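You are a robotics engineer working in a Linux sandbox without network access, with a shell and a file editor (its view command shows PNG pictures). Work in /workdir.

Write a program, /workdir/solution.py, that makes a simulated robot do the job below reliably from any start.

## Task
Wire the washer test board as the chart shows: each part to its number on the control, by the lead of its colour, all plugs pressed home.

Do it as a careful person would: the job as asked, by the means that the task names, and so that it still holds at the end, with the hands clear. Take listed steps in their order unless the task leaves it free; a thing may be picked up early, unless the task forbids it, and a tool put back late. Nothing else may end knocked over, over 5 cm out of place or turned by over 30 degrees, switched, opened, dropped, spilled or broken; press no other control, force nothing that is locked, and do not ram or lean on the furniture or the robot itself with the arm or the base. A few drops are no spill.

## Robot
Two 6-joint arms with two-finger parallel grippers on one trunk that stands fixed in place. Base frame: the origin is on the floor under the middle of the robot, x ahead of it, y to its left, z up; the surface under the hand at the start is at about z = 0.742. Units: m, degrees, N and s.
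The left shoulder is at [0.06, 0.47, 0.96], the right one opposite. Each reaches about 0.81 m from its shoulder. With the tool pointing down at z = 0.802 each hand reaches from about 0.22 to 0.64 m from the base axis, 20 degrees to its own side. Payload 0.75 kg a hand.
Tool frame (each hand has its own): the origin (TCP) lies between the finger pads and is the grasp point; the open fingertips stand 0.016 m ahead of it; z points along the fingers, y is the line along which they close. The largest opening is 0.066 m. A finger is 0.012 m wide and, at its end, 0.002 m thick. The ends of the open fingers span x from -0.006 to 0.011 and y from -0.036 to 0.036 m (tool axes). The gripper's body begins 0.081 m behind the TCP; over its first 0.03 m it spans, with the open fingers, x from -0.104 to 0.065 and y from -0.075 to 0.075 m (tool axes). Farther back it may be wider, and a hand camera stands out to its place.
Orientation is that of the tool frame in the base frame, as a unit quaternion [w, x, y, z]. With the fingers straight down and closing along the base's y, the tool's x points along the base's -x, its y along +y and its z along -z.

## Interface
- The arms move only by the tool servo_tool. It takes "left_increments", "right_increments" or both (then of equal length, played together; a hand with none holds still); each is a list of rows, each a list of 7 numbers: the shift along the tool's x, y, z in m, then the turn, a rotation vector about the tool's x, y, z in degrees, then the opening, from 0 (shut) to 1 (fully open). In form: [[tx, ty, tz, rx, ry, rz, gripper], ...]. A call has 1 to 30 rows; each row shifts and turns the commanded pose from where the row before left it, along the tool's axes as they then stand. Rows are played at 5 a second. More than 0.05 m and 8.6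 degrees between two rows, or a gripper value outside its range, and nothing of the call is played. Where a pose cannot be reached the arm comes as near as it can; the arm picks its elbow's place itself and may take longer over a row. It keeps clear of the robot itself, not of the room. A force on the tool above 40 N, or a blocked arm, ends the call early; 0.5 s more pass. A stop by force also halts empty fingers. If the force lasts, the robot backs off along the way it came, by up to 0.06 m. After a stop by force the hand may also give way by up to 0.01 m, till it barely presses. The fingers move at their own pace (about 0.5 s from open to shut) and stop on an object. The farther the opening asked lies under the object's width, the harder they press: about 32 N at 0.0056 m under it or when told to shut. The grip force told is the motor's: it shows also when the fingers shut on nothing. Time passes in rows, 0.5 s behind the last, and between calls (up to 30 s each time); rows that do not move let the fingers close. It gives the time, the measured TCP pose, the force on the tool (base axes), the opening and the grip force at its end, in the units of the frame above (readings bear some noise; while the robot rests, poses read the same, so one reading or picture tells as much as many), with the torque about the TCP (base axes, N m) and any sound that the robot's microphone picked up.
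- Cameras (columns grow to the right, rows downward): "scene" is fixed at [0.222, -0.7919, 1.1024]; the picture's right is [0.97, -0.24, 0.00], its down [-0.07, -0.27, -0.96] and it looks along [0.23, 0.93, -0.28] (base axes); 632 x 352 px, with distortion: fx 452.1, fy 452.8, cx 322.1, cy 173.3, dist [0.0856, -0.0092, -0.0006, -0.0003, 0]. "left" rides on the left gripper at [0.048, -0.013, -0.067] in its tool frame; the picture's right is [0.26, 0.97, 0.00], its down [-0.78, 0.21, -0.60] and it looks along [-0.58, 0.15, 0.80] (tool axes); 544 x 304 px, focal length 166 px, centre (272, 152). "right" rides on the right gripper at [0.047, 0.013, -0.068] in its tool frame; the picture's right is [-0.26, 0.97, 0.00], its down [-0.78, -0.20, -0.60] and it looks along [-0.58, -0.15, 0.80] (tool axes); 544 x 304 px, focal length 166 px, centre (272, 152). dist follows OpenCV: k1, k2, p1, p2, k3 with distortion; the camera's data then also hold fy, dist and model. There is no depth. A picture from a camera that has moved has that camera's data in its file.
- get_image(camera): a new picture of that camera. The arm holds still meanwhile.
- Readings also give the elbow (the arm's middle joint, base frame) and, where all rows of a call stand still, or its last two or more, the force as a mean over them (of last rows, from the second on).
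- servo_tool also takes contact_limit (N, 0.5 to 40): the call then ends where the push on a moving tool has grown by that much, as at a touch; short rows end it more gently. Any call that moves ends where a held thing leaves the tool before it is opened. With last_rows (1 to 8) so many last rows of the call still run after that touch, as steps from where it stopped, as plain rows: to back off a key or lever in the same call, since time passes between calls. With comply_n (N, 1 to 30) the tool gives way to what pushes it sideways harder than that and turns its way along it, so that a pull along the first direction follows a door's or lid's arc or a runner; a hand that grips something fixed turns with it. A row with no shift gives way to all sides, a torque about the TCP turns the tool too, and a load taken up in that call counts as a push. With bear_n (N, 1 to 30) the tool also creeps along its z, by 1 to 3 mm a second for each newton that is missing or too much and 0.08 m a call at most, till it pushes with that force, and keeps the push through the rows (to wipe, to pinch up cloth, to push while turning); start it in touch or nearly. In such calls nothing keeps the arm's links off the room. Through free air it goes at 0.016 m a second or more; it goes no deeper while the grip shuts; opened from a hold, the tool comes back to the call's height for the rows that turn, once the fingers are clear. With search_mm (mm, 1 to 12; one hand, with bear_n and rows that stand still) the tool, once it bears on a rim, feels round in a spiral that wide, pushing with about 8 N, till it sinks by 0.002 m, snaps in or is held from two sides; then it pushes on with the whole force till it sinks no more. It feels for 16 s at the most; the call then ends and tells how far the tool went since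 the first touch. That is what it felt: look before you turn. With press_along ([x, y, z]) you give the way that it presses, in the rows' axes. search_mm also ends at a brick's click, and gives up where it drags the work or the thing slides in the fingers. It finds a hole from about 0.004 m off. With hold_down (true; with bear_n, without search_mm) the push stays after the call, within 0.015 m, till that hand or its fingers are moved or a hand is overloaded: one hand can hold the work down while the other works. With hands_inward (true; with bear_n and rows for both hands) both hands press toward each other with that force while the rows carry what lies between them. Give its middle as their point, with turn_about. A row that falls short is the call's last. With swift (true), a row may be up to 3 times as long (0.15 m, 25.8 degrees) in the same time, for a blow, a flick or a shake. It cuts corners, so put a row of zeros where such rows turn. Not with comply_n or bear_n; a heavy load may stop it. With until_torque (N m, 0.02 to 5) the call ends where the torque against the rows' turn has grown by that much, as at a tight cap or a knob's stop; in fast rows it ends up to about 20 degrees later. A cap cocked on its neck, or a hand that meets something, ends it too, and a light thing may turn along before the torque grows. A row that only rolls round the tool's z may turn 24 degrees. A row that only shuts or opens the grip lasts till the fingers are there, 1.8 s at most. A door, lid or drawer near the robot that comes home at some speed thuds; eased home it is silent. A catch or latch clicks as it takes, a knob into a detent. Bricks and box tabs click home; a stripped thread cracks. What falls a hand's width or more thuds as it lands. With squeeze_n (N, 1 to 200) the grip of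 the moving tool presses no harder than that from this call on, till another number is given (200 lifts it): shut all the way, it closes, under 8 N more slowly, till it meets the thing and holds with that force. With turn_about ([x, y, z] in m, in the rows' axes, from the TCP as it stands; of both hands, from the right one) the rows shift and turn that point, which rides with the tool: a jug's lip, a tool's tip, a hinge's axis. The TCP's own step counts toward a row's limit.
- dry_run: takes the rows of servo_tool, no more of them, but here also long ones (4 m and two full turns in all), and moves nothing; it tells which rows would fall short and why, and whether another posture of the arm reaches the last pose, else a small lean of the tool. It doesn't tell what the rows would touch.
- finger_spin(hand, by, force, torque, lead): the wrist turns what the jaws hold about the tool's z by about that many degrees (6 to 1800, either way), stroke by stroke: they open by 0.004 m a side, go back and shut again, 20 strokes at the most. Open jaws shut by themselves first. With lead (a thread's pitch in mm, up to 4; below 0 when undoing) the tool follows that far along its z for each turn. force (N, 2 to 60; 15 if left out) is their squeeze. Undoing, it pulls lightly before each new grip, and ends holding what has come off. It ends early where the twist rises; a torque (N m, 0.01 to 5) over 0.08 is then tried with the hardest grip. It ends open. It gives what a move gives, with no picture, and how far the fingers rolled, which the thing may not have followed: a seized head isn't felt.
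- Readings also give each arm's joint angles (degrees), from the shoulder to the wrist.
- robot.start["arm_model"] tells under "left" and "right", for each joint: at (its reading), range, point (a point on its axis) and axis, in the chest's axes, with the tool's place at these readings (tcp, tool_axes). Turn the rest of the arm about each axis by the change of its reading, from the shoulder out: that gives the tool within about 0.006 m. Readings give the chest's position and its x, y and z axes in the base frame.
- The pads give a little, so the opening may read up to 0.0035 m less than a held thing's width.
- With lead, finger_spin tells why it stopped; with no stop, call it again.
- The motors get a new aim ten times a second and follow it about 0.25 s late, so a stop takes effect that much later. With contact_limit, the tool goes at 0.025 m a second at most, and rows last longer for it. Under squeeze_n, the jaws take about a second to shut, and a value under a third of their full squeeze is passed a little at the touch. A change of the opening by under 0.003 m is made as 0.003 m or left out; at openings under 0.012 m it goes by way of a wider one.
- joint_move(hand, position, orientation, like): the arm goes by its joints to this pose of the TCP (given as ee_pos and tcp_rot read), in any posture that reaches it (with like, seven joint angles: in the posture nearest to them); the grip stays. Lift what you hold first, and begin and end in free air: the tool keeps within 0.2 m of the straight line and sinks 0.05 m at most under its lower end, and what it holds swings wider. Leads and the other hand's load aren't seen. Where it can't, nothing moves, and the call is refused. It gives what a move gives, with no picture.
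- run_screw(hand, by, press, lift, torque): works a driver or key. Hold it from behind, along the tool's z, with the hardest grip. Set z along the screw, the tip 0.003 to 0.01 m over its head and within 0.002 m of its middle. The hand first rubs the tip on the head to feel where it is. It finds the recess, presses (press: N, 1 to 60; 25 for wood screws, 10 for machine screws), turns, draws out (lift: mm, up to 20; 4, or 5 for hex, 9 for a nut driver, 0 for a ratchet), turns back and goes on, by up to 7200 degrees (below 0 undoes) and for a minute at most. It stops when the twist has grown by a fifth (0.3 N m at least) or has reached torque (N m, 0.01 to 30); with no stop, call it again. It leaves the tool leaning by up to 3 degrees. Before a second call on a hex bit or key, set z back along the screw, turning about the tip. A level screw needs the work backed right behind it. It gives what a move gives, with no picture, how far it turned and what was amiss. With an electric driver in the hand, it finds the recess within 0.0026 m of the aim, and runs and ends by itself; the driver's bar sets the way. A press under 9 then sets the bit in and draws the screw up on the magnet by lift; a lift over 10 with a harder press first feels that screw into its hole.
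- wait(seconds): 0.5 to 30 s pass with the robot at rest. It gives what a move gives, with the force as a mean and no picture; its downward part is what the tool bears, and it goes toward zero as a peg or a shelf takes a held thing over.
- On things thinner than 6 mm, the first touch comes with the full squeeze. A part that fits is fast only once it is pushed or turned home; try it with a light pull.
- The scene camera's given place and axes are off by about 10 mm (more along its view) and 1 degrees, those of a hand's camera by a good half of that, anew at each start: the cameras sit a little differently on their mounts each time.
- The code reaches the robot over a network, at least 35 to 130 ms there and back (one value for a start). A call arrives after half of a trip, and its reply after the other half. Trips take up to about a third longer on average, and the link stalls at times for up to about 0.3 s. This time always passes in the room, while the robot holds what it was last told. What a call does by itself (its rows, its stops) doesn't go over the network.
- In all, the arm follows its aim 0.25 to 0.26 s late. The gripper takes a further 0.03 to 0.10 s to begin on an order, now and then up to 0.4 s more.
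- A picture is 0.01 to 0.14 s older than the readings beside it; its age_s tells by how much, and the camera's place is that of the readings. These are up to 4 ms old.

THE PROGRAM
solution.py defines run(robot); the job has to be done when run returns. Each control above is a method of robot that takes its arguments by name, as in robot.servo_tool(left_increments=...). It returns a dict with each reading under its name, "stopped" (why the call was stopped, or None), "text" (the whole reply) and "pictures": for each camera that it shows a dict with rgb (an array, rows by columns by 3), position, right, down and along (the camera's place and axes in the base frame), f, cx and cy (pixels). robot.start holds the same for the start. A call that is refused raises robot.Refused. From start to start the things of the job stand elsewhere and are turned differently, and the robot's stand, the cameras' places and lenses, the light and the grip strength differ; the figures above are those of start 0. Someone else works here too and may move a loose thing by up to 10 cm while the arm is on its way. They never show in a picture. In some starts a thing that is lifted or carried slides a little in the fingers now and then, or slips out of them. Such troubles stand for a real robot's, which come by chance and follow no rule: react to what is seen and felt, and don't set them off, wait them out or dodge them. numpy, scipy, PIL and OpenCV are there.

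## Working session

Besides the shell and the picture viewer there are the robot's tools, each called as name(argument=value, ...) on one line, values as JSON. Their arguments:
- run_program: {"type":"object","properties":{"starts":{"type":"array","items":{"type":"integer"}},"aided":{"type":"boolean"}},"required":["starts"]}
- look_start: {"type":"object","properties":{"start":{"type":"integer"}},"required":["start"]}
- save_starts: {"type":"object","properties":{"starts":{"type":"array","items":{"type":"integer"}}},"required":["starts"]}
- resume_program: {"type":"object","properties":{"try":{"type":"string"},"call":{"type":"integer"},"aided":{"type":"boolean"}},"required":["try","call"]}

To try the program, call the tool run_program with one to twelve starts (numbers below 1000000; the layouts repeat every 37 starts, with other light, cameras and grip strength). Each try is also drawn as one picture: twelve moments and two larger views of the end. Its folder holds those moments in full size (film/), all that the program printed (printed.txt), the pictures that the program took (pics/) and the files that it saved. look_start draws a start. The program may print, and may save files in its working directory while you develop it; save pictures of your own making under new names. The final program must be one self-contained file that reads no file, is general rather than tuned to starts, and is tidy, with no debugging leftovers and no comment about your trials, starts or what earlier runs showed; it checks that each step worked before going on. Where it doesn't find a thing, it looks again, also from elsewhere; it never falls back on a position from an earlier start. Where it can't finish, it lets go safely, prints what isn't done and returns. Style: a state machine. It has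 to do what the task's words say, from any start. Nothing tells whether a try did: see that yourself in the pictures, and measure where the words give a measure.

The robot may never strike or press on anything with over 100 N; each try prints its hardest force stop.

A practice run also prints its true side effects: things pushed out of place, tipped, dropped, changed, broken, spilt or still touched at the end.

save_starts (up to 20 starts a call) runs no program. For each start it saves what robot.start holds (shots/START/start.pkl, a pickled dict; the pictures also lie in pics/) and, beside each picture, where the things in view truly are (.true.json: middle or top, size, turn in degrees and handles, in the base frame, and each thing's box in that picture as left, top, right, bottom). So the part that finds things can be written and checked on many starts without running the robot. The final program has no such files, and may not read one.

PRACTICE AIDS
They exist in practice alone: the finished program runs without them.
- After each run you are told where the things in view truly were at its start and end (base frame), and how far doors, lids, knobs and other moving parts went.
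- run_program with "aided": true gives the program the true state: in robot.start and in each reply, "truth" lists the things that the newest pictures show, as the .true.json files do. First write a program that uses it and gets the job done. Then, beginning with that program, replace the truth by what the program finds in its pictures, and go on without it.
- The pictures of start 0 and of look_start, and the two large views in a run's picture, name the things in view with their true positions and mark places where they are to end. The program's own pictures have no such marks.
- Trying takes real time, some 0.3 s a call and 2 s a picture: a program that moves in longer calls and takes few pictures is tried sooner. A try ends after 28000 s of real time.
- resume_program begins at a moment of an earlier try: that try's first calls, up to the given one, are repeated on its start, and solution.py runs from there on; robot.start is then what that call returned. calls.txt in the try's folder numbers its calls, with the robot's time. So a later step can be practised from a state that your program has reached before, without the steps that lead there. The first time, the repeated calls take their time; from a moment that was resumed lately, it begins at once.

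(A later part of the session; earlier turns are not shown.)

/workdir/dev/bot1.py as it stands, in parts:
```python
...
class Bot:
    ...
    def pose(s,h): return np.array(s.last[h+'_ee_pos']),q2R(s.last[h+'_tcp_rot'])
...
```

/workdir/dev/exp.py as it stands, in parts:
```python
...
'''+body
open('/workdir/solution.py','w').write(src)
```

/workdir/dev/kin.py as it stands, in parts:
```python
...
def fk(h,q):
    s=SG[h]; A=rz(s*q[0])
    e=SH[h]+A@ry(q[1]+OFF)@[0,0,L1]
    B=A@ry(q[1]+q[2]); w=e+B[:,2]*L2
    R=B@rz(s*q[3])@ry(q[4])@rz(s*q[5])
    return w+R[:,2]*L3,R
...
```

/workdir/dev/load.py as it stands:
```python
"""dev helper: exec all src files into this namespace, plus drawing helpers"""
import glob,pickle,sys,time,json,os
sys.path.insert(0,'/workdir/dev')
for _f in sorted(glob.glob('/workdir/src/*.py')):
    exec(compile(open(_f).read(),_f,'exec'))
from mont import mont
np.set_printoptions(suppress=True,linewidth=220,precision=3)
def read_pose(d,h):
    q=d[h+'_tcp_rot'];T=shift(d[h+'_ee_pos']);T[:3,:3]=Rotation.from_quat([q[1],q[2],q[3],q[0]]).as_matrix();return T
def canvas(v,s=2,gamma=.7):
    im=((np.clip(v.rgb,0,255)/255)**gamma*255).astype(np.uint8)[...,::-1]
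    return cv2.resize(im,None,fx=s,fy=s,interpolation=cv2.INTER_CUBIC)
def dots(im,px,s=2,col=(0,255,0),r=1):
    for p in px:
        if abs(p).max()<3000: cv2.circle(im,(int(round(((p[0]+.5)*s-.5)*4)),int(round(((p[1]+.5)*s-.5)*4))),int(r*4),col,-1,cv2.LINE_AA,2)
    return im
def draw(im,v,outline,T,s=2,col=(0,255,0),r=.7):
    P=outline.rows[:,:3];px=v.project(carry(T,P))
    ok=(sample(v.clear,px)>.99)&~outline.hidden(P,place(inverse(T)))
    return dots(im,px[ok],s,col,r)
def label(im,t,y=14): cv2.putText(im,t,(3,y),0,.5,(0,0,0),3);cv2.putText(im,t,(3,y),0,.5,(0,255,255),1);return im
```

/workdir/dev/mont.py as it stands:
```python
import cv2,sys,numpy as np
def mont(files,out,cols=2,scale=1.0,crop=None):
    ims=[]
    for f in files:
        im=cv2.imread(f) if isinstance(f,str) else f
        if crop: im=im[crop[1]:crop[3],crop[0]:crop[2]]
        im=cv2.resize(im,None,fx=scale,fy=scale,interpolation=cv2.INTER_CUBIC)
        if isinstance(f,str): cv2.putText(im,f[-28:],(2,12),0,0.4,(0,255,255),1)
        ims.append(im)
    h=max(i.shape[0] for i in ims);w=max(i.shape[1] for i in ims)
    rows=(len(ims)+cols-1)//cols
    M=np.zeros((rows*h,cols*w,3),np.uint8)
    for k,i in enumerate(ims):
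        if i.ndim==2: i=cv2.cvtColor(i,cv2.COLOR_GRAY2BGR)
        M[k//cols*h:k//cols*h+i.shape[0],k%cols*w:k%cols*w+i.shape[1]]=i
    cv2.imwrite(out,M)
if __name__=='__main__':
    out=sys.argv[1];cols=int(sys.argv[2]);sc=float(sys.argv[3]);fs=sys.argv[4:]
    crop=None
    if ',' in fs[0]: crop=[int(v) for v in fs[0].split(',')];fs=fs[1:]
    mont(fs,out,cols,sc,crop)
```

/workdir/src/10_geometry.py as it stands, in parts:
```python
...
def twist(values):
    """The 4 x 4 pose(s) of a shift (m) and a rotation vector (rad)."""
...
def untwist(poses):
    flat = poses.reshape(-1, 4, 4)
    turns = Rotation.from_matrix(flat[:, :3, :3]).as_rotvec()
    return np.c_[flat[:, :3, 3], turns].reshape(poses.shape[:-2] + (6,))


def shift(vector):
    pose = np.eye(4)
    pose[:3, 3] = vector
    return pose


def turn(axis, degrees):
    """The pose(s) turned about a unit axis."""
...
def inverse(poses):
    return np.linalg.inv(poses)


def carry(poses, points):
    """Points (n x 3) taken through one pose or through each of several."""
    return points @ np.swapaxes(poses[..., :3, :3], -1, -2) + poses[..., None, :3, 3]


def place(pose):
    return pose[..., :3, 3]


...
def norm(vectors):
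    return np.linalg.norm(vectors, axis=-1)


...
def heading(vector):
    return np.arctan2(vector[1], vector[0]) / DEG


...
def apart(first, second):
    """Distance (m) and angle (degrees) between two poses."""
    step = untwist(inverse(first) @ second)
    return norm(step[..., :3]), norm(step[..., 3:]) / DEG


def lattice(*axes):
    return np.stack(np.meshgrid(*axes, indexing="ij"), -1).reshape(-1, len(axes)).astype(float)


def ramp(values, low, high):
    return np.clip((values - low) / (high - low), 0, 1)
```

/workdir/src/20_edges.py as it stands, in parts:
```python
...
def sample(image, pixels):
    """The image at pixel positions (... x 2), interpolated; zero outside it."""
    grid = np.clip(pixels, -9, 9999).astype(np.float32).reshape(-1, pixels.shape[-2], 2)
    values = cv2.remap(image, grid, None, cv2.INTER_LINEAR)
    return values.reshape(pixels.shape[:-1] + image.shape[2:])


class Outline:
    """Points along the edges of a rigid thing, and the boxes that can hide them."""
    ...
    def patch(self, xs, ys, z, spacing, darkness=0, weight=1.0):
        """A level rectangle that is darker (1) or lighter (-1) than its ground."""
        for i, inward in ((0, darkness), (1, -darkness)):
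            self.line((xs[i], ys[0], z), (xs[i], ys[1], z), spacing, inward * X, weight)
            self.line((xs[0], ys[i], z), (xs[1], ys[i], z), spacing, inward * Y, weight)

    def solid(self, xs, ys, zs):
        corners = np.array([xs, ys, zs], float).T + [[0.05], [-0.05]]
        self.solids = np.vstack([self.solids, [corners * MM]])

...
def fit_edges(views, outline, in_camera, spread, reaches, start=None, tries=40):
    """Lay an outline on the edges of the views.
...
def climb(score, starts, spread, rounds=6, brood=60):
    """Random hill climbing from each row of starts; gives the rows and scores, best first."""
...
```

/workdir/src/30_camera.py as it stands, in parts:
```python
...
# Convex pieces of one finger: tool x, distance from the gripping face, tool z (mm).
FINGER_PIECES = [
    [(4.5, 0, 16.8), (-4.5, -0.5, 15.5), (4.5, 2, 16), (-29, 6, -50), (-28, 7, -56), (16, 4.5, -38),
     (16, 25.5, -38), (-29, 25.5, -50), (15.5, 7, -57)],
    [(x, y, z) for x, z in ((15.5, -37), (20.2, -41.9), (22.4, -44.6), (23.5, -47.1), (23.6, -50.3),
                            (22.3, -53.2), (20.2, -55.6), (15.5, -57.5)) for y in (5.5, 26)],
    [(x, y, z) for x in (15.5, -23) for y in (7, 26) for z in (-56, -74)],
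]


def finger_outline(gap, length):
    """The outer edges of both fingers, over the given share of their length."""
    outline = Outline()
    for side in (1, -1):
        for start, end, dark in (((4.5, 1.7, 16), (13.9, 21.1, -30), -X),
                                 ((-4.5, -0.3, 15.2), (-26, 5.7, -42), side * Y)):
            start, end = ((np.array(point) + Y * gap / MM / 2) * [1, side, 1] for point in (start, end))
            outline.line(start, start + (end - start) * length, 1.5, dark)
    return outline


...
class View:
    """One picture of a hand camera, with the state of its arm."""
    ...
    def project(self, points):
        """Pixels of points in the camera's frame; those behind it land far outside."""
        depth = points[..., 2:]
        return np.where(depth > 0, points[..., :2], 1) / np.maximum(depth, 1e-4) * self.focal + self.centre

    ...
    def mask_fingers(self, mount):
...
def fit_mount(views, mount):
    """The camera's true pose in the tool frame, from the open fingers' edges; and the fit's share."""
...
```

View /workdir/view/a.png

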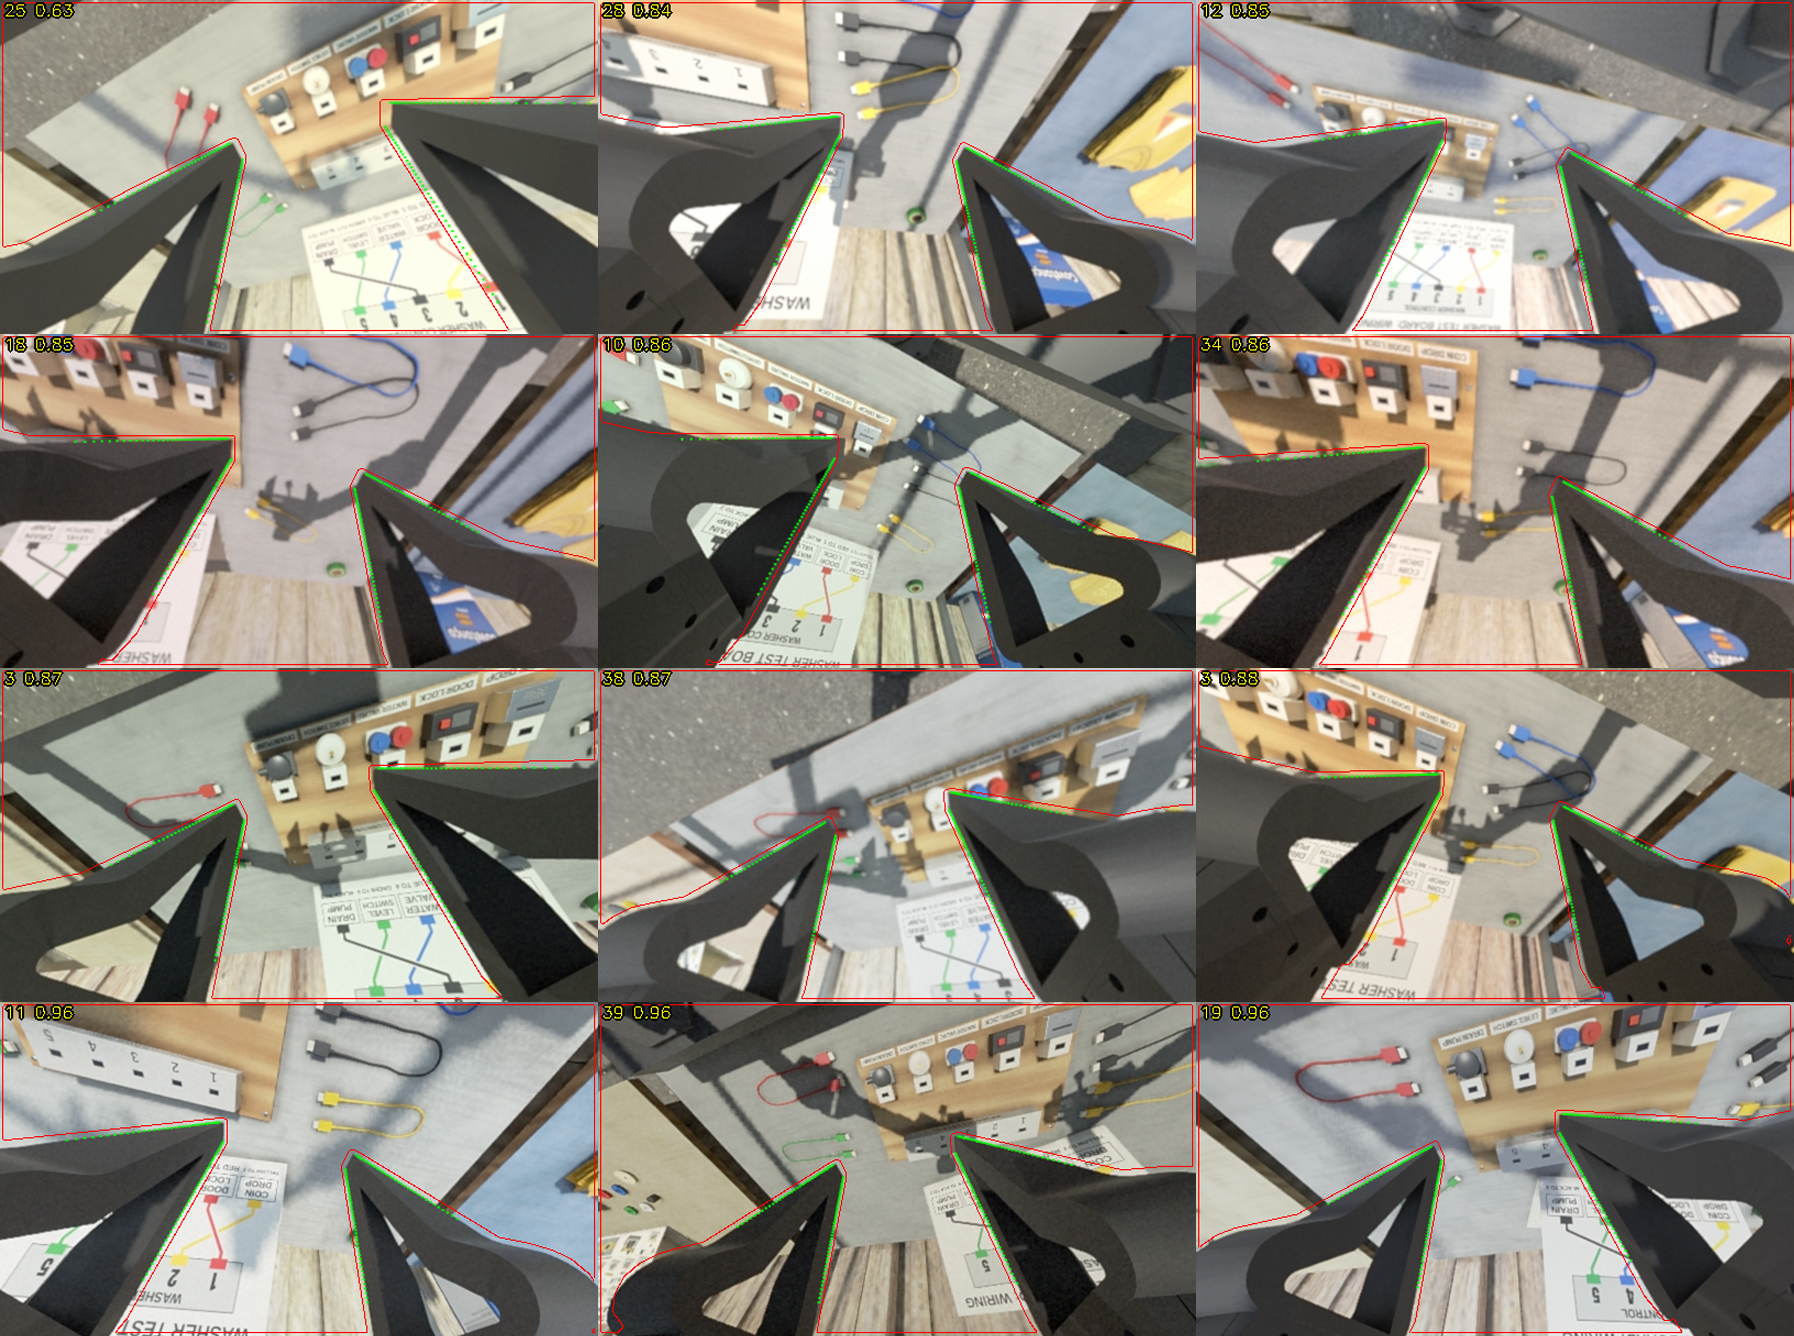

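```bash
cd /workdir && python3 - <<'EOF'
s=open('src/30_camera.py').read()
a=s.index('FINGER_PIECES = [');b=s.index('def finger_outline')
s=s[:a]+'''FINGER_PIECES = [
    [(8.5, 0, 16.8), (-0.5, -0.5, 15.5), (8.5, 2, 16), (-25, 6, -50), (-24, 7, -56), (20, 4.5, -38),
     (20, 25.5, -38), (-25, 25.5, -50), (19.5, 7, -57)],
    [(x, y, z) for x, z in ((19.5, -37), (24.2, -41.9), (26.4, -44.6), (27.5, -47.1), (27.6, -50.3),
                            (26.3, -53.2), (24.2, -55.6), (19.5, -57.5)) for y in (5.5, 26)],
    [(x, y, z) for x in (19.5, -19) for y in (7, 26) for z in (-56, -74)],
]


'''+s[b:]
s=s.replace("(4.5, 1.7, 16), (13.9, 21.1, -30)","(8.5, 1.7, 16), (17.9, 21.1, -30)").replace("(-4.5, -0.3, 15.2), (-26, 5.7, -42)","(-0.5, -0.3, 15.2), (-22, 5.7, -42)")
open('src/30_camera.py','w').write(s)
EOF
cat > src/40_board.py <<'EOF'


# ---------------------------------------------------------------- the board

# Board frame (mm): origin in the mouth of the middle part's socket, x toward the control, z up.
PART_YS = (144, 72, 0, -72, -144)
CONTROL_X = 134.7
CONTROL_YS = (104, 52, 0, -52, -104)
BOARD_XS, BOARD_YS, BOARD_Z, TABLE_Z = (-67.5, 169.1), (-187.7, 187.7), -33.5, -45.5


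def board_outline():
    outline = Outline()
    outline.box(BOARD_XS, BOARD_YS, (TABLE_Z, BOARD_Z), 5, 0.5)
    outline.box((103.1, 156.4), (-134.2, 134.2), (BOARD_Z, 0), 3, 0.7)
    for y in CONTROL_YS:
        outline.patch((CONTROL_X - 3.6, CONTROL_X + 3.6), (y - 6.7, y + 6.7), 0, 2, 1, 1.5)
    for y in PART_YS:
        outline.patch((-3.6, 3.6), (y - 6.7, y + 6.7), 0, 2, 1, 1.5)
        outline.box((-12.7, 12.7), (y - 14.7, y + 14.7), (BOARD_Z, 0), 3)
        outline.patch((-65.5, -52.7), (y - 33.5, y + 33.5), BOARD_Z, 5, -1, 0.5)
        outline.solid((-44, -13), (y - 22, y + 22), (BOARD_Z, -5))
    return outline


def board_swatches():
    """Groups of points with the colour they should show (wood, red, blue), and their weights."""
    ys, xs = np.linspace(-175, 175, 15), np.linspace(-40, 155, 8)
    groups = [(lattice((30, 60, 90), ys, [BOARD_Z]), 0, 2), (lattice(xs, (-178, 178), [BOARD_Z]), 0, 2),
              (lattice(xs, (-199, 199), [TABLE_Z]), 0, -1), (lattice([-79], ys, [TABLE_Z]), 0, -1),
              (lattice((112, 148), ys[2:-2], [0]), 0, -1), (lattice((-6, 6), PART_YS, [0]), 0, -1),
              (lattice((-32, -24), (9, 17), [0]), 1, 1), (lattice((-32, -24), (-9, -17), [0]), 2, 1)]
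    points = np.vstack([group for group, _, _ in groups]) * MM
    weights = np.vstack([np.tile(np.eye(3)[colour] * weight / len(group), (len(group), 1))
                         for group, colour, weight in groups])
    return points, weights


BOARD = board_outline()


def find_board(view):
    """Search a whole picture for the board: its pose in the camera and the share of edges met."""
    red, blue = view.chroma[..., 0], view.chroma[..., 1]
    wood = ramp(0.6 * red - 0.8 * blue, 0.2, 0.4) * ramp(red, 0.75, 0.55) * ramp(red, 0.02, 0.1)
    colours = cv2.GaussianBlur(np.dstack([wood, ramp(red, 0.5, 0.8), ramp(blue - red, 0.4, 0.8)]), (0, 0), 2)
    points, weights = board_swatches()
    to_camera = inverse(view.pose)

    def score(values):
        return (sample(colours, view.project(carry(to_camera @ twist(values), points))) * weights).sum((1, 2))

    grid = lattice(np.arange(0.22, 0.62, 0.012), np.arange(-0.26, 0.26, 0.012), [0.785], [0], [0],
                   np.arange(-20, 21, 10) * DEG)
    spread = np.array([8 * MM] * 3 + [3 * DEG] * 3)
    found, _ = climb(score, grid[np.argsort(-score(grid))[:6]], spread, rounds=10, brood=100)
    fits = []
    for rough in to_camera @ twist(found[:3]):
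        fit = fit_edges([view], BOARD, lambda _, values: rough @ twist(values), np.diag(spread), (10, 5, 3))
        fits.append((rough @ twist(fit.values), fit.share))
    return max(fits, key=lambda fit: fit[1])
EOF
cat > /tmp/t.py <<'EOF'
exec(open('dev/load.py').read())
ims=[];out={}
t=time.time()
for s in range(40):
    d=pickle.load(open(f'shots/{s}/start.pkl','rb'));line=f'{s:2d}'
    for h in HANDS:
        v=View(d['pictures'][h],h,None,d[h+'_finger_gap']);m0=inverse(read_pose(d,h))@v.pose
        m,sh=fit_mount([v],m0);v.mask_fingers(m);v.pose=read_pose(d,h)@m
        T,sh=find_board(v);w=untwist(v.pose@T);out[s,h]=(w,sh)
        line+=f' | {w[:3]} {(w[3:]/DEG).round(1)} {sh:.2f}'
        ims.append((sh,label(draw(canvas(v,1),v,BOARD,T,1,r=.5),f'{s} {sh:.2f}')[:200]))
    print(line)
print(time.time()-t);pickle.dump(out,open('dev/boards0.pkl','wb'))
ims.sort(key=lambda a:a[0]);mont([i[1] for i in ims[:30:2]+ims[-3:]],'view/a.png',3,1.15)
EOF
python3 /tmp/t.py
```

```text
 0 | [0.387 0.066 0.791] [-0.7 -1.3  3.8] 0.65 | [0.39  0.069 0.789] [0.2 1.7 3.9] 0.72
 1 | [0.467 0.026 0.797] [-2.2  1.5  8. ] 0.60 | [0.452 0.053 0.779] [1.3 1.6 8.3] 0.73
 2 | [ 0.349 -0.046  0.762] [ 4.6 -3.1 -4.9] 0.66 | [ 0.333 -0.06   0.778] [ 1.2 -0.2  0.4] 0.74
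 3 | [0.38  0.057 0.763] [ 2.8  1.  -4.7] 0.67 | [0.398 0.05  0.776] [-0.4 -2.9  0.6] 0.65
 4 | [ 0.291 -0.076  0.792] [-0.4  1.9 -1.6] 0.72 | [ 0.311 -0.086  0.773] [-4.1 -9.   2.5] 0.61
 5 | [0.366 0.027 0.793] [-2.8  4.4 -1.3] 0.71 | [0.388 0.022 0.783] [-1.3  2.2 -2.3] 0.70
 6 | [ 0.453 -0.022  0.781] [ 0.  -0.3 -1.7] 0.77 | [ 0.451 -0.049  0.771] [-2.7  0.6 -5.8] 0.65
 7 | [0.362 0.019 0.772] [ 1.2 -2.2 -1.9] 0.77 | [0.345 0.017 0.776] [-0.   0.5 -3. ] 0.65
 8 | [ 0.426 -0.004  0.815] [-4.7  1.6  4.6] 0.79 | [0.428 0.006 0.794] [-1.7 -3.9 -3.3] 0.60
 9 | [ 0.406 -0.017  0.773] [ 1.7 -0.6  3.2] 0.80 | [ 0.407 -0.026  0.778] [-1.2 -2.   1.6] 0.77
10 | [ 0.354 -0.129  0.79 ] [-1.3 -2.  -9.1] 0.72 | [ 0.355 -0.122  0.789] [-0.6  0.8 -8.7] 0.66
11 | [0.322 0.022 0.767] [ 1.9 -2.4  1.5] 0.72 | [0.328 0.003 0.773] [-1.2 -1.5  2.4] 0.65
12 | [ 0.439 -0.027  0.797] [0.6 0.1 1.6] 0.57 | [ 0.449 -0.025  0.796] [-1.7 -1.1  5.9] 0.82
13 | [ 0.349 -0.03   0.775] [-6.6  5.3 -3.9] 0.43 | [ 0.339 -0.036  0.783] [-2.4 -2.7 -4.9] 0.77
14 | [0.341 0.024 0.712] [6.8 1.9 0.2] 0.41 | [0.329 0.005 0.782] [-2.1 -0.6 -4. ] 0.72
15 | [0.385 0.051 0.741] [  3.5 -13.3   6.8] 0.37 | [0.321 0.026 0.782] [0.8 1.6 5.9] 0.72
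16 | [0.43  0.004 0.78 ] [ 3.7 -0.5  5.1] 0.73 | [ 0.426 -0.003  0.806] [4.2 2.4 0.7] 0.65
17 | [ 0.416 -0.061  0.773] [  2.1  -0.5 -10.2] 0.71 | [ 0.41  -0.068  0.782] [ 0.6  2.8 -5.8] 0.73
18 | [ 0.422 -0.008  0.771] [1.  2.9 4.7] 0.62 | [ 0.443 -0.031  0.767] [-4.9 -0.6 11. ] 0.75
19 | [0.371 0.049 0.744] [19.5 -5.5  2.5] 0.27 | [0.355 0.066 0.791] [ 0.3  1.6 -1. ] 0.77
20 | [0.454 0.03  0.788] [ 0.7 -0.5  3.3] 0.75 | [0.454 0.038 0.785] [-0.4  5.9 -1.3] 0.57
21 | [ 0.445 -0.034  0.791] [ 1.2 -1.  -8.2] 0.75 | [0.399 0.199 0.776] [-12.9   3.8  -8.3] 0.20
22 | [0.443 0.103 0.789] [ 1.6 -3.   4.8] 0.72 | [0.439 0.08  0.79 ] [-1.   2.1  4.8] 0.68
23 | [0.362 0.046 0.794] [-1.3 -0.8  8.4] 0.77 | [0.351 0.059 0.79 ] [1.1 0.2 5.8] 0.68
24 | [ 0.348 -0.012  0.801] [-2.3 -1.1  5.5] 0.78 | [0.334 0.015 0.79 ] [ 1.  -0.5  4.1] 0.64
25 | [0.383 0.    0.797] [-0.8  0.6  8.5] 0.79 | [ 0.381 -0.011  0.786] [-3.2 -1.5  9.4] 0.65
26 | [ 0.37  -0.093  0.784] [-1.5  3.1  0.7] 0.62 | [ 0.396 -0.097  0.78 ] [-1.4 -0.7  0.7] 0.79
27 | [ 0.449 -0.081  0.792] [ 2.3 -2.3 -7.4] 0.66 | [ 0.439 -0.091  0.793] [-1.1  0.2 -6.7] 0.80
28 | [0.38  0.005 0.757] [17.6  0.1  5.9] 0.34 | [ 0.365 -0.002  0.782] [-1.7  1.3  0.9] 0.72
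29 | [ 0.401 -0.018  0.766] [ 2.1  6.  11.7] 0.43 | [0.39  0.003 0.78 ] [-0.9 -2.1 11.1] 0.70
30 | [ 0.371 -0.028  0.768] [ 3.5 -2.  -4.4] 0.75 | [ 0.374 -0.061  0.78 ] [-2.2 -0.5 -3.6] 0.67
31 | [ 0.354 -0.101  0.785] [ 0.4 -1.1 -1.5] 0.73 | [ 0.336 -0.08   0.795] [ 3.3  1.7 -5.8] 0.70
32 | [ 0.368 -0.063  0.78 ] [1.5 1.3 4.9] 0.78 | [ 0.356 -0.074  0.786] [0.3 0.4 3.6] 0.74
33 | [0.432 0.043 0.796] [-2.4 -1.3  5.2] 0.67 | [0.436 0.063 0.787] [-0.6 -3.   5.5] 0.68
34 | [0.377 0.105 0.781] [ 1.7 -1.7  7.8] 0.63 | [0.346 0.095 0.786] [0.1 3.2 6.6] 0.78
35 | [0.439 0.005 0.778] [ 1.5 -0.6 -1.2] 0.71 | [ 0.434 -0.005  0.776] [0.3 3.1 0.8] 0.72
36 | [0.386 0.121 0.761] [ 3.2 -0.7  2.1] 0.72 | [0.383 0.102 0.777] [0.2 1.7 2.6] 0.67
37 | [0.393 0.072 0.752] [14.8 -2.4  6.8] 0.32 | [0.388 0.069 0.788] [0.1 1.4 4.2] 0.72
38 | [0.457 0.028 0.794] [-3.6  2.4  7.5] 0.68 | [0.453 0.051 0.787] [1.5 2.  8. ] 0.64
39 | [ 0.347 -0.045  0.766] [ 4.7 -3.1 -5. ] 0.75 | [ 0.331 -0.057  0.785] [ 1.4 -0.6  0.7] 0.76
27.93713927268982
```

View /workdir/view/a.png

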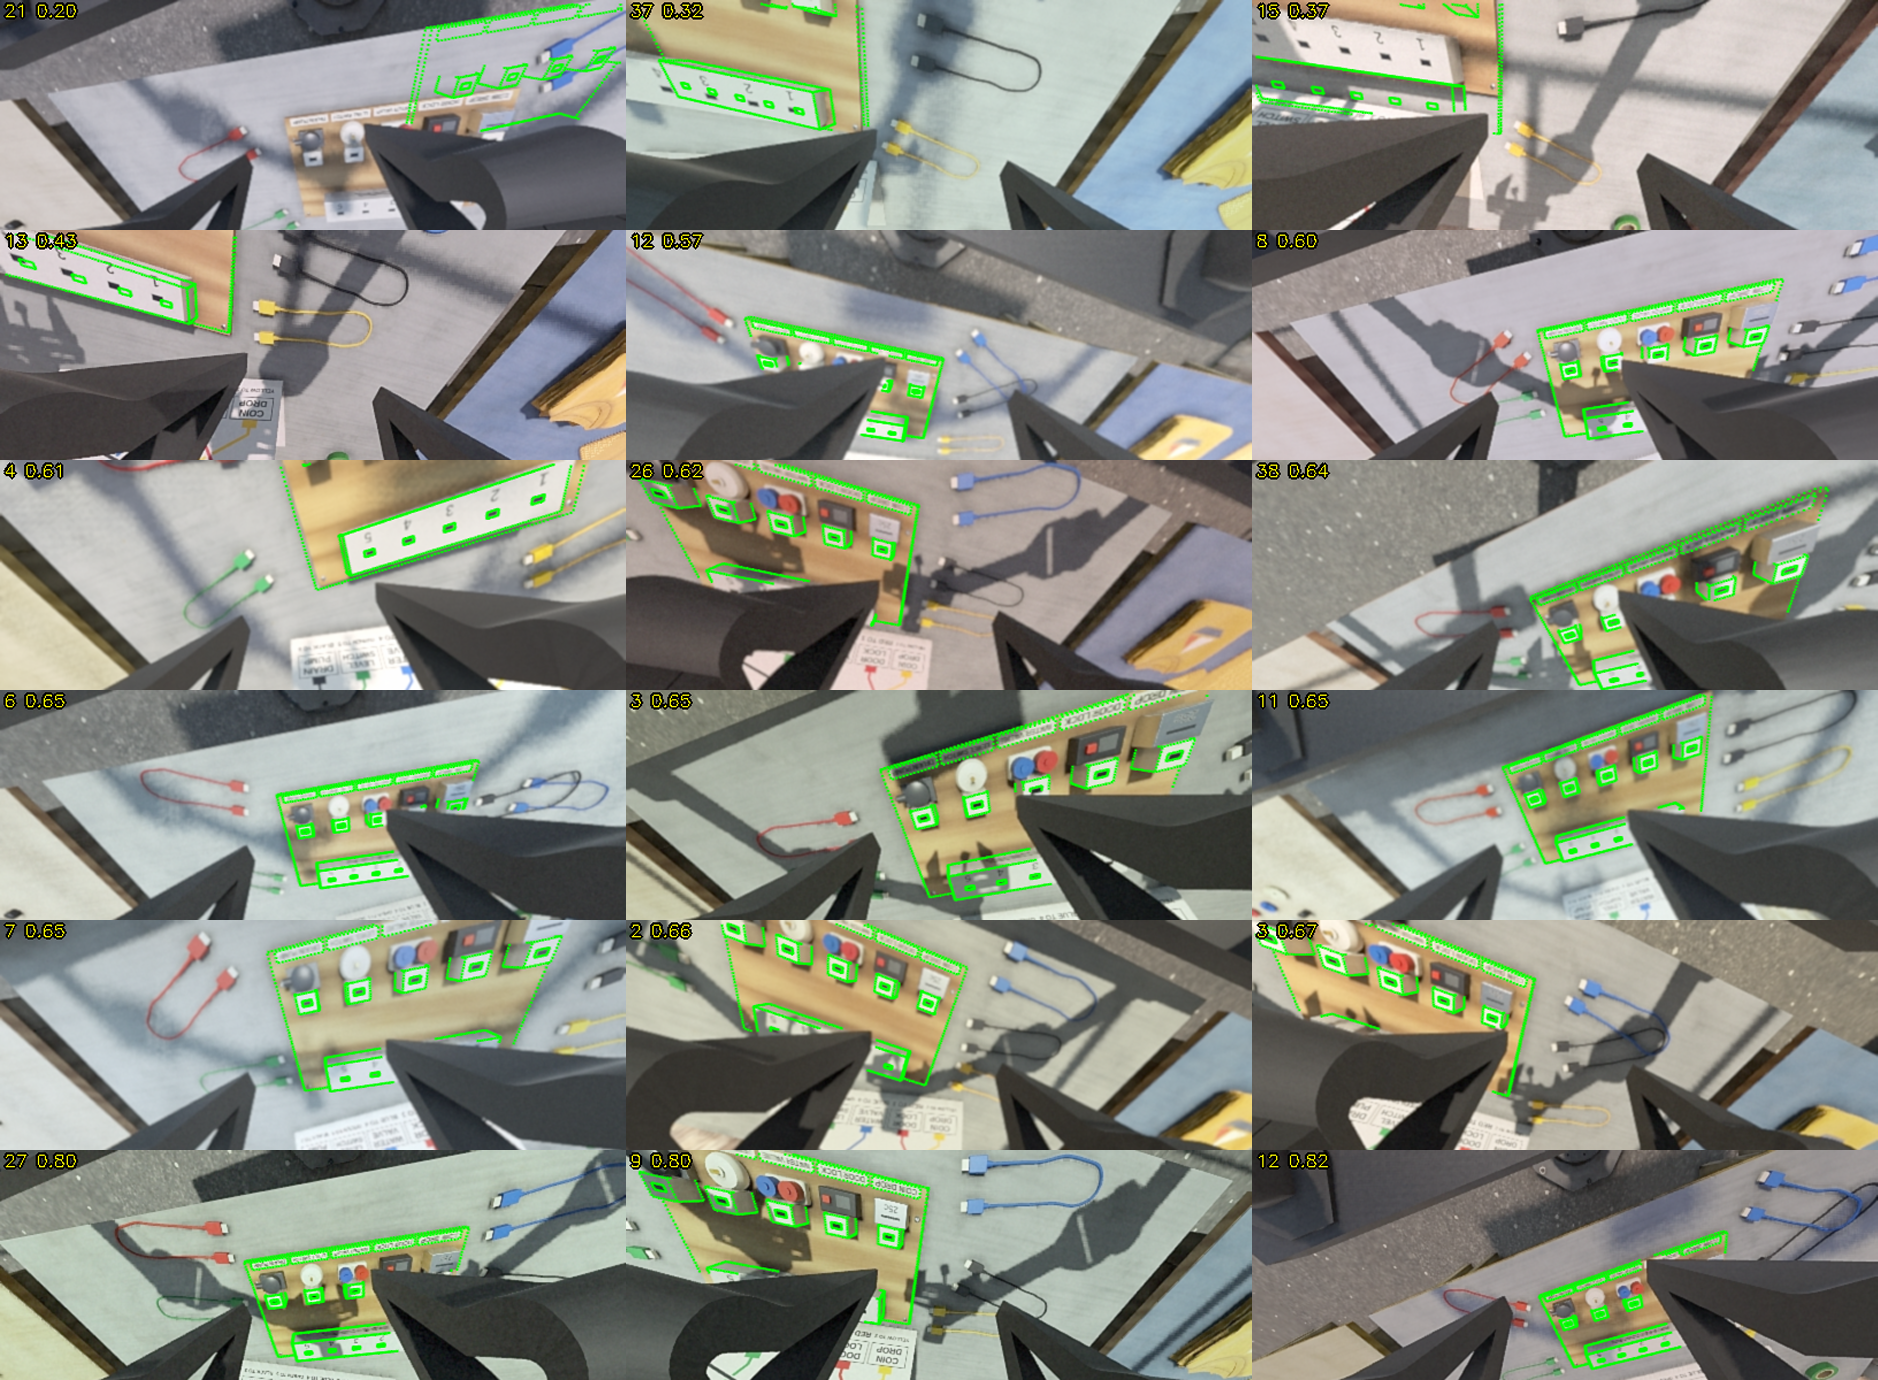

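```bash
cd /workdir && cat > src/15_kinematics.py <<'EOF'


# ---------------------------------------------------------------- arm kinematics

SIDE = {"left": 1, "right": -1}
SHOULDER = {"left": np.array([0.06, 0.47, 0.96]), "right": np.array([0.06, -0.47, 0.96])}
UPPER_ARM, FOREARM, HAND_LENGTH, ELBOW_CRANK = 0.30585, 0.3, 0.19973, 11.227
JOINT_LIMITS = np.array([[-172, -100, 16, -170, -101, -170], [172, 67, 168, 170, 122, 170]])


def tool_pose(position, yaw=0.0, tilt=0.0):
    """Fingers down, then raised by tilt toward the heading yaw, the camera below them."""
    return shift(position) @ turn(Z, yaw) @ turn(Y, 180 - tilt)


def links(hand, joints):
    """The frames of the six joints and of the tool, for rows of joint angles."""
    angles, sign = np.moveaxis(np.asarray(joints, float), -1, 0), -SIDE[hand]
    base = shift(SHOULDER[hand]) @ turn(Z, sign * angles[0])
    shoulder = base @ turn(Y, angles[1] + ELBOW_CRANK)
    elbow = shoulder @ shift(UPPER_ARM * Z) @ turn(Y, angles[2] - ELBOW_CRANK)
    forearm = elbow @ shift(FOREARM * Z) @ turn(Z, sign * angles[3])
    wrist = forearm @ turn(Y, angles[4])
    flange = wrist @ turn(Z, sign * angles[5])
    return base, shoulder, elbow, forearm, wrist, flange, flange @ shift(HAND_LENGTH * Z)


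def forward(hand, joints):
    return links(hand, joints)[-1]


def solve(hand, pose, near):
    """The joint angles nearest to near that give the tool this pose; None where there are none."""
    wrist = place(pose) - pose[:3, 2] * HAND_LENGTH - SHOULDER[hand]
    span, sign = norm(wrist), -SIDE[hand]
    if not 0.05 < span < UPPER_ARM + FOREARM:
        return None
    bend = np.arccos((span ** 2 - UPPER_ARM ** 2 - FOREARM ** 2) / (2 * UPPER_ARM * FOREARM)) / DEG
    lift = np.arccos((span ** 2 + UPPER_ARM ** 2 - FOREARM ** 2) / (2 * span * UPPER_ARM))
    lean = (np.arccos(wrist[2] / span) - lift) / DEG
    rest = turn(Y, -lean - bend) @ turn(Z, -heading(wrist)) @ pose
    postures = [np.array([sign * heading(wrist), lean - ELBOW_CRANK, bend + ELBOW_CRANK,
                          sign * heading(flip * rest[:2, 2]), flip * np.arccos(np.clip(rest[2, 2], -1, 1)) / DEG,
                          sign * heading(flip * rest[2, :2] * [-1, 1])]) for flip in (1, -1)]
    postures = [q for q in postures if (q > JOINT_LIMITS[0]).all() and (q < JOINT_LIMITS[1]).all()]
    return min(postures, key=lambda q: norm(q - near), default=None)
EOF
cat > /tmp/t.py <<'EOF'
exec(open('dev/load.py').read())
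import kin
q=np.array([20,10,80,30,40,50.]);print(forward('left',q)[:3],kin.fk('left',q),solve('left',forward('left',q),q))
B=pickle.load(open('dev/boards0.pkl','rb'));out={}
W={'yellow':(0,2),'black':(4,3),'blue':(2,4),'red':(1,1),'green':(3,5)}
for s in range(37):
    w=np.mean([B[s,h][0] for h in HANDS if B[s,h][1]>.5],0);T=shift(w[:3])@turn(Z,w[5]/DEG);out[s]=T
    line=f'{s:2d} {w[0]:.2f} {w[1]:5.2f} {w[5]/DEG:3.0f}'
    for c,(p,k) in W.items():
        line+=' | '+c[:3]
        for pos in ([0,PART_YS[p],25],[CONTROL_X,CONTROL_YS[k-1],25]):
            r=[]
            for h in HANDS:
                ok=[t for t in range(0,91,5) if (q:=solve(h,T@tool_pose(np.array(pos)*MM,0,t),np.zeros(6))) is not None and q[2]>30]
                r.append(f'{ok[0]:2d}' if ok else '--')
            line+=' '+'/'.join(r)
    print(line)
pickle.dump(out,open('dev/boards.pkl','wb'))
EOF
python3 /tmp/t.py
```

```text
[[-0.699 -0.373  0.61   0.568]
 [-0.713  0.416 -0.564  0.217]
 [-0.043 -0.83  -0.557  1.134]] (array([0.568, 0.217, 1.134]), array([[-0.699, -0.373,  0.61 ],
       [-0.713,  0.416, -0.564],
       [-0.043, -0.83 , -0.557]])) [20. 10. 80. 30. 40. 50.]
 0 0.39  0.07   4 | yel  0/--  0/-- | bla 40/ 0  5/-- | blu  0/20 25/40 | red  0/--  0/-- | gre  0/ 0 --/20
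 1 0.46  0.04   8 | yel  0/-- 20/-- | bla --/ 0 40/-- | blu  0/25 --/-- | red  0/--  5/-- | gre 40/ 5 --/40
 2 0.34 -0.05  -2 | yel  0/35 20/15 | bla --/ 0 --/ 0 | blu  0/ 0 --/ 0 | red  0/ 0  5/-- | gre --/ 0 --/ 0
 3 0.39  0.05  -2 | yel  0/--  0/-- | bla 40/ 0 15/-- | blu  0/15 30/30 | red  0/--  0/-- | gre  0/ 0 --/10
 4 0.30 -0.08   0 | yel  0/ 0 15/ 0 | bla --/ 0 --/ 0 | blu  5/ 0 --/ 0 | red  0/ 0  0/15 | gre --/ 0 --/ 0
 5 0.38  0.02  -2 | yel  0/--  5/-- | bla --/ 0 20/40 | blu  0/ 0 40/15 | red  0/--  0/-- | gre 10/ 0 --/ 0
 6 0.45 -0.04  -4 | yel  0/-- --/-- | bla --/ 0 --/40 | blu 20/ 0 --/20 | red  0/30 30/-- | gre --/ 0 --/10
 7 0.35  0.02  -2 | yel  0/--  0/-- | bla --/ 0 15/25 | blu  0/ 0 35/ 5 | red  0/40  0/-- | gre  5/ 0 --/ 0
 8 0.43  0.00   1 | yel  0/-- 25/-- | bla --/ 0 45/45 | blu  5/ 5 --/25 | red  0/40 10/-- | gre 40/ 0 --/15
 9 0.41 -0.02   2 | yel  0/-- 25/-- | bla --/ 0 --/30 | blu  5/ 0 --/15 | red  0/15 10/-- | gre --/ 0 --/ 5
10 0.35 -0.13  -9 | yel  0/ 0 --/ 0 | bla --/ 0 --/ 0 | blu --/ 0 --/ 0 | red 10/ 0 35/10 | gre --/ 0 --/ 0
11 0.32  0.01   2 | yel  0/--  0/-- | bla --/ 0  5/15 | blu  0/ 0 30/ 0 | red  0/15  0/-- | gre  0/ 0 --/ 0
12 0.44 -0.03   4 | yel  0/-- 35/-- | bla --/ 0 --/40 | blu 20/ 0 --/25 | red  0/25 20/-- | gre --/ 0 --/15
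13 0.34 -0.04  -5 | yel  0/-- 15/20 | bla --/ 0 35/ 0 | blu  0/ 0 --/ 0 | red  0/ 0  0/-- | gre 30/ 0 --/ 0
14 0.33  0.01  -4 | yel  0/--  0/-- | bla --/ 0 15/15 | blu  0/ 0 35/ 0 | red  0/15  0/-- | gre  5/ 0 --/ 0
15 0.32  0.03   6 | yel  0/--  0/-- | bla --/ 0  0/25 | blu  0/ 0 20/ 5 | red  0/20  0/-- | gre  0/ 0 --/ 0
16 0.43  0.00   3 | yel  0/-- 25/-- | bla --/ 0 50/50 | blu  5/ 5 --/25 | red  0/35 10/-- | gre --/ 0 --/15
17 0.41 -0.06  -8 | yel  0/-- --/35 | bla --/ 0 --/15 | blu 25/ 0 --/ 0 | red  0/ 5 30/-- | gre --/ 0 --/ 0
18 0.43 -0.02   8 | yel  0/-- 30/-- | bla --/ 0 --/40 | blu 15/ 0 --/25 | red  0/20 10/-- | gre --/ 0 --/15
19 0.35  0.07  -1 | yel  0/--  0/-- | bla 20/ 0  0/-- | blu  0/15 15/25 | red  0/--  0/-- | gre  0/ 0 40/ 5
20 0.45  0.03   1 | yel  0/-- 25/-- | bla --/ 0 40/-- | blu  0/25 --/55 | red  0/-- 10/-- | gre 30/ 0 --/30
21 0.45 -0.03  -8 | yel  0/-- 50/-- | bla --/ 0 --/35 | blu 20/ 0 --/15 | red  0/35 30/-- | gre --/ 0 --/ 0
22 0.44  0.09   5 | yel  0/--  5/-- | bla 45/ 0 15/-- | blu  0/-- 35/-- | red  0/--  0/-- | gre  0/15 --/50
23 0.36  0.05   7 | yel  0/--  0/-- | bla --/ 0  0/55 | blu  0/ 5 20/25 | red  0/--  0/-- | gre  0/ 0 --/10
24 0.34  0.00   5 | yel  0/--  0/45 | bla --/ 0 15/20 | blu  0/ 0 45/ 5 | red  0/10  0/-- | gre 15/ 0 --/ 0
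25 0.38 -0.01   9 | yel  0/--  5/60 | bla --/ 0 30/30 | blu  0/ 0 --/15 | red  0/15  0/-- | gre --/ 0 --/ 5
26 0.38 -0.09   1 | yel  0/10 --/15 | bla --/ 0 --/ 0 | blu --/ 0 --/ 0 | red  0/ 0 25/35 | gre --/ 0 --/ 0
27 0.44 -0.09  -7 | yel  0/-- --/40 | bla --/ 0 --/20 | blu 45/ 0 --/ 5 | red 15/ 5 50/-- | gre --/ 0 --/ 0
28 0.36 -0.00   1 | yel  0/--  5/-- | bla --/ 0 25/25 | blu  0/ 0 --/ 5 | red  0/15  0/-- | gre 20/ 0 --/ 0
29 0.39  0.00  11 | yel  0/--  5/-- | bla --/ 0 25/35 | blu  0/ 0 --/20 | red  0/15  0/-- | gre --/ 0 --/10
30 0.37 -0.04  -4 | yel  0/-- 25/30 | bla --/ 0 --/10 | blu  5/ 0 --/ 0 | red  0/ 0 10/-- | gre --/ 0 --/ 0
31 0.35 -0.09  -4 | yel  0/ 5 35/ 5 | bla --/ 0 --/ 0 | blu 25/ 0 --/ 0 | red  0/ 0 15/25 | gre --/ 0 --/ 0
32 0.36 -0.07   4 | yel  0/15 25/20 | bla --/ 0 --/ 5 | blu 20/ 0 --/ 0 | red  0/ 0  5/40 | gre --/ 0 --/ 0
33 0.43  0.05   5 | yel  0/-- 10/-- | bla --/ 0 25/-- | blu  0/25 --/55 | red  0/--  0/-- | gre 15/ 0 --/30
34 0.36  0.10   7 | yel  0/--  0/-- | bla 10/ 0  0/-- | blu  0/30  5/-- | red  0/--  0/-- | gre  0/ 0 25/30
35 0.44  0.00  -0 | yel  0/-- 30/-- | bla --/ 0 --/-- | blu  5/ 5 --/30 | red  0/-- 15/-- | gre --/ 0 --/15
36 0.38  0.11   2 | yel  0/--  0/-- | bla  5/ 0  0/-- | blu  0/-- 10/-- | red  0/--  0/-- | gre  0/ 5 30/35
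```

```bash
cd /workdir && cat > src/50_arms.py <<'EOF'


# ---------------------------------------------------------------- moving the arms

FULL_GAP = 0.066
DEAD_BAND = np.array([0.28, 0.65, 0.42, 0.15, 0.12, 0.25])


def jacobian(hand, joints):
    """How the tool shifts and turns (base axes) for a degree of each joint."""
    poses = forward(hand, joints + np.vstack([np.zeros(6), np.eye(6) * 0.01]))
    return np.c_[place(poses[1:]) - place(poses[0]), untwist(poses[1:] @ inverse(poses[0]))[:, 3:]].T / 0.01


class Arms:
    """Plays joint paths through servo_tool and keeps track of what each arm has been told."""

    def __init__(self, robot):
        self.robot, self.reply = robot, robot.start
        self.aim = {hand: self.joints(hand) for hand in HANDS}
        self.opening = {hand: min(1.0, self.gap(hand) / FULL_GAP) for hand in HANDS}

    def joints(self, hand):
        joints = np.delete(np.array(self.reply[hand + "_joint angles"], float), 2)
        miss = self.reply[hand + "_ee_pos"] - place(forward(hand, joints))
        return joints + np.linalg.pinv(jacobian(hand, joints)[:3], 0.05) @ miss

    def gap(self, hand):
        return self.reply[hand + "_finger_gap"]

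    def force(self, hand):
        return np.array(self.reply[hand + "_contact_force"])

    def heard(self, sound):
        return any(line.startswith("heard") and sound in line for line in self.reply["text"].splitlines())

    def play(self, paths, **options):
        """One row for each entry of the hands' equally long paths; False if the call was stopped."""
        for first in range(0, len(next(iter(paths.values()))), 30):
            for hand, path in paths.items():
                part = np.array([self.aim[hand], *path[first:first + 30]])
                poses = forward(hand, part)
                steps = untwist(inverse(poses[:-1]) @ poses[1:]) / [1, 1, 1, DEG, DEG, DEG]
                options[hand + "_increments"] = [row + [self.opening[hand]] for row in steps.round(8).tolist()]
                self.aim[hand] = part[-1]
            self.reply = self.robot.servo_tool(**options)
            if self.reply["stopped"] or "out of reach" in self.reply["text"]:
                self.aim.update({hand: self.joints(hand) for hand in paths})
                return False
        return True

    def follow(self, routes, pace=1.0, **options):
        """Take the hands together through their joint waypoints, easing in and out."""
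        routes = {hand: np.array([self.aim[hand], *route]) for hand, route in routes.items()}
        count = 1
        while True:
            time = np.linspace(0, 1, count + 1)
            time -= np.sin(2 * np.pi * time) / 9
            paths = {hand: np.array([np.interp(time, np.linspace(0, 1, len(route)), angle) for angle in route.T]).T
                     for hand, route in routes.items()}
            poses = np.array([forward(hand, path) for hand, path in paths.items()])
            shifts, turns = apart(poses[:, :-1], poses[:, 1:])
            swings = np.abs(np.diff(list(paths.values()), axis=1))
            excess = max(shifts.max() / 0.045, turns.max() / 8.2, swings.max() / 10) / pace
            if excess <= 1:
                return self.play({hand: path[1:] for hand, path in paths.items()}, **options)
            count = max(count + 1, int(count * excess))

    def grip(self, hand, gap):
        self.opening[hand] = gap / FULL_GAP
        self.play({hand: [self.aim[hand]] * 2})
EOF
cat > dev/build.py <<'EOF'
"""build solution.py from src/*.py; options: --debug (log every call), --main file (replace run)"""
import sys,glob
a=sys.argv[1:]
src=''.join(open(f).read() for f in sorted(glob.glob('/workdir/src/*.py')))
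if '--main' in a: src+='\n\n'+open(a[a.index('--main')+1]).read()
if '--debug' in a: src+='\n\n'+open('/workdir/dev/debug.py').read()
open('/workdir/solution.py','w').write(src)
compile(src,'solution.py','exec')
print(len(src.splitlines()),'lines')
EOF
cat > dev/debug.py <<'EOF'
import pickle as _pk, time as _tm, zlib as _zl
_run=run
NOTES=[]
class _Spy:
    def __init__(s,r): s.r=r;s.start=r.start;s.Refused=r.Refused;s.log=[('start',{},r.start)]
    def __getattr__(s,n):
        f=getattr(s.r,n)
        def g(**k):
            try: o=f(**k)
            except s.Refused as e:
                s.log.append((n,dict(k),{'refused':str(e)}));raise
            s.log.append((n,dict(k),o));return o
        return g
def run(robot):
    np.set_printoptions(suppress=True,linewidth=220,precision=3)
    spy=_Spy(robot);t=_tm.time();c=_tm.process_time()
    globals()['SPY']=spy
    try: _run(spy)
    finally:
        L=[]
        for n,k,o in spy.log:
            o=dict(o)
            if o.get('pictures'): o['pictures']={c_:dict(p,rgb=cv2.imencode('.png',np.asarray(p['rgb']))[1]) for c_,p in o['pictures'].items()}
            L.append((n,k,o))
        _pk.dump((L,NOTES),open('log.pkl','wb'))
        print('real %.0f s, cpu %.0f s, pics %d'%(_tm.time()-t,_tm.process_time()-c,sum(n=='get_image' for n,_,_ in L)))
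EOF
cat >> dev/load.py <<'EOF'
def load_log(run):
    L,N=pickle.load(open(f'{run}/log.pkl','rb'))
    for n,k,o in L:
        for p in (o.get('pictures') or {}).values(): p['rgb']=cv2.imdecode(p['rgb'],1)
    return L,N
def log_pics(L):
    """(call index, hand, picture, last reading, truth)"""
    last=None
    for i,(n,k,o) in enumerate(L):
        if 'left_ee_pos' in o: last=o
        for c,p in (o.get('pictures') or {}).items():
            if c!='scene': yield i,c,p,last,o.get('truth')
def log_view(c,p,last):
    a=Arms.__new__(Arms);a.reply=last
    return View(p,c,a.joints(c),a.gap(c))
EOF
cat > dev/m_collect.py <<'EOF'
def run(robot):
    arms=Arms(robot);rng=np.random.default_rng(1)
    mount={}
    for h in HANDS:
        v=View(robot.start['pictures'][h],h,arms.joints(h),arms.gap(h))
        mount[h]=fit_mount([v],inverse(forward(h,v.joints))@v.pose)[0]
    def look(h):
        v=View(robot.get_image(camera=h)['pictures'][h],h,arms.joints(h),arms.gap(h));v.mask_fingers(mount[h]);v.pose=forward(h,v.joints)@mount[h];return v
    home={h:solve(h,tool_pose([.30,.33*SIDE[h],1.0]),arms.aim[h]) for h in HANDS}
    arms.follow({h:[home[h]] for h in HANDS})
    board=None
    for h in HANDS:
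        look(h);arms.opening[h]=.27
        arms.follow({h:[solve(h,tool_pose([.35,.05*SIDE[h],1.02]),arms.aim[h])]})
        v=look(h)
        if board is None:
            T,sh=find_board(v);w=untwist(v.pose@T);board=shift([w[0],w[1],.787])@turn(Z,w[5]/DEG)
        n=0
        while n<14:
            if n<7: P=tool_pose([rng.uniform(-.03,.1),rng.uniform(-.1,.2)*SIDE[h],rng.uniform(.12,.2)],rng.uniform(-110,30)*SIDE[h],rng.uniform(-10,25))
            else: P=tool_pose([rng.choice([0,.13]),rng.uniform(-.15,.15),rng.uniform(.06,.09)],0,rng.uniform(5,45))
            q=solve(h,board@P,arms.aim[h])
            if q is None or q[2]<25 or q[4]<10: continue
            n+=1
            up=[solve(h,shift([0,0,.05])@forward(h,a),a) for a in (arms.aim[h],q)]
            arms.follow({h:[u for u in up if u is not None]+[q]})
            e=[arms.joints(h)-q]
            if n%2:
                k=1+(n//2)%2
                arms.play({h:[q+DEAD_BAND*a*(-1)**i for i,a in enumerate(np.r_[np.linspace(2.6 if k==1 else 1.6,.6,16//k),0]) for _ in range(k)]})
                e.append(arms.joints(h)-q)
                NOTES.append((h,k,q,e))
            look(h)
        arms.follow({h:[solve(h,shift([-.05,0,.1])@forward(h,q),q),home[h]]})
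EOF
python3 dev/build.py --main dev/m_collect.py --debug
```

```text
558 lines
```

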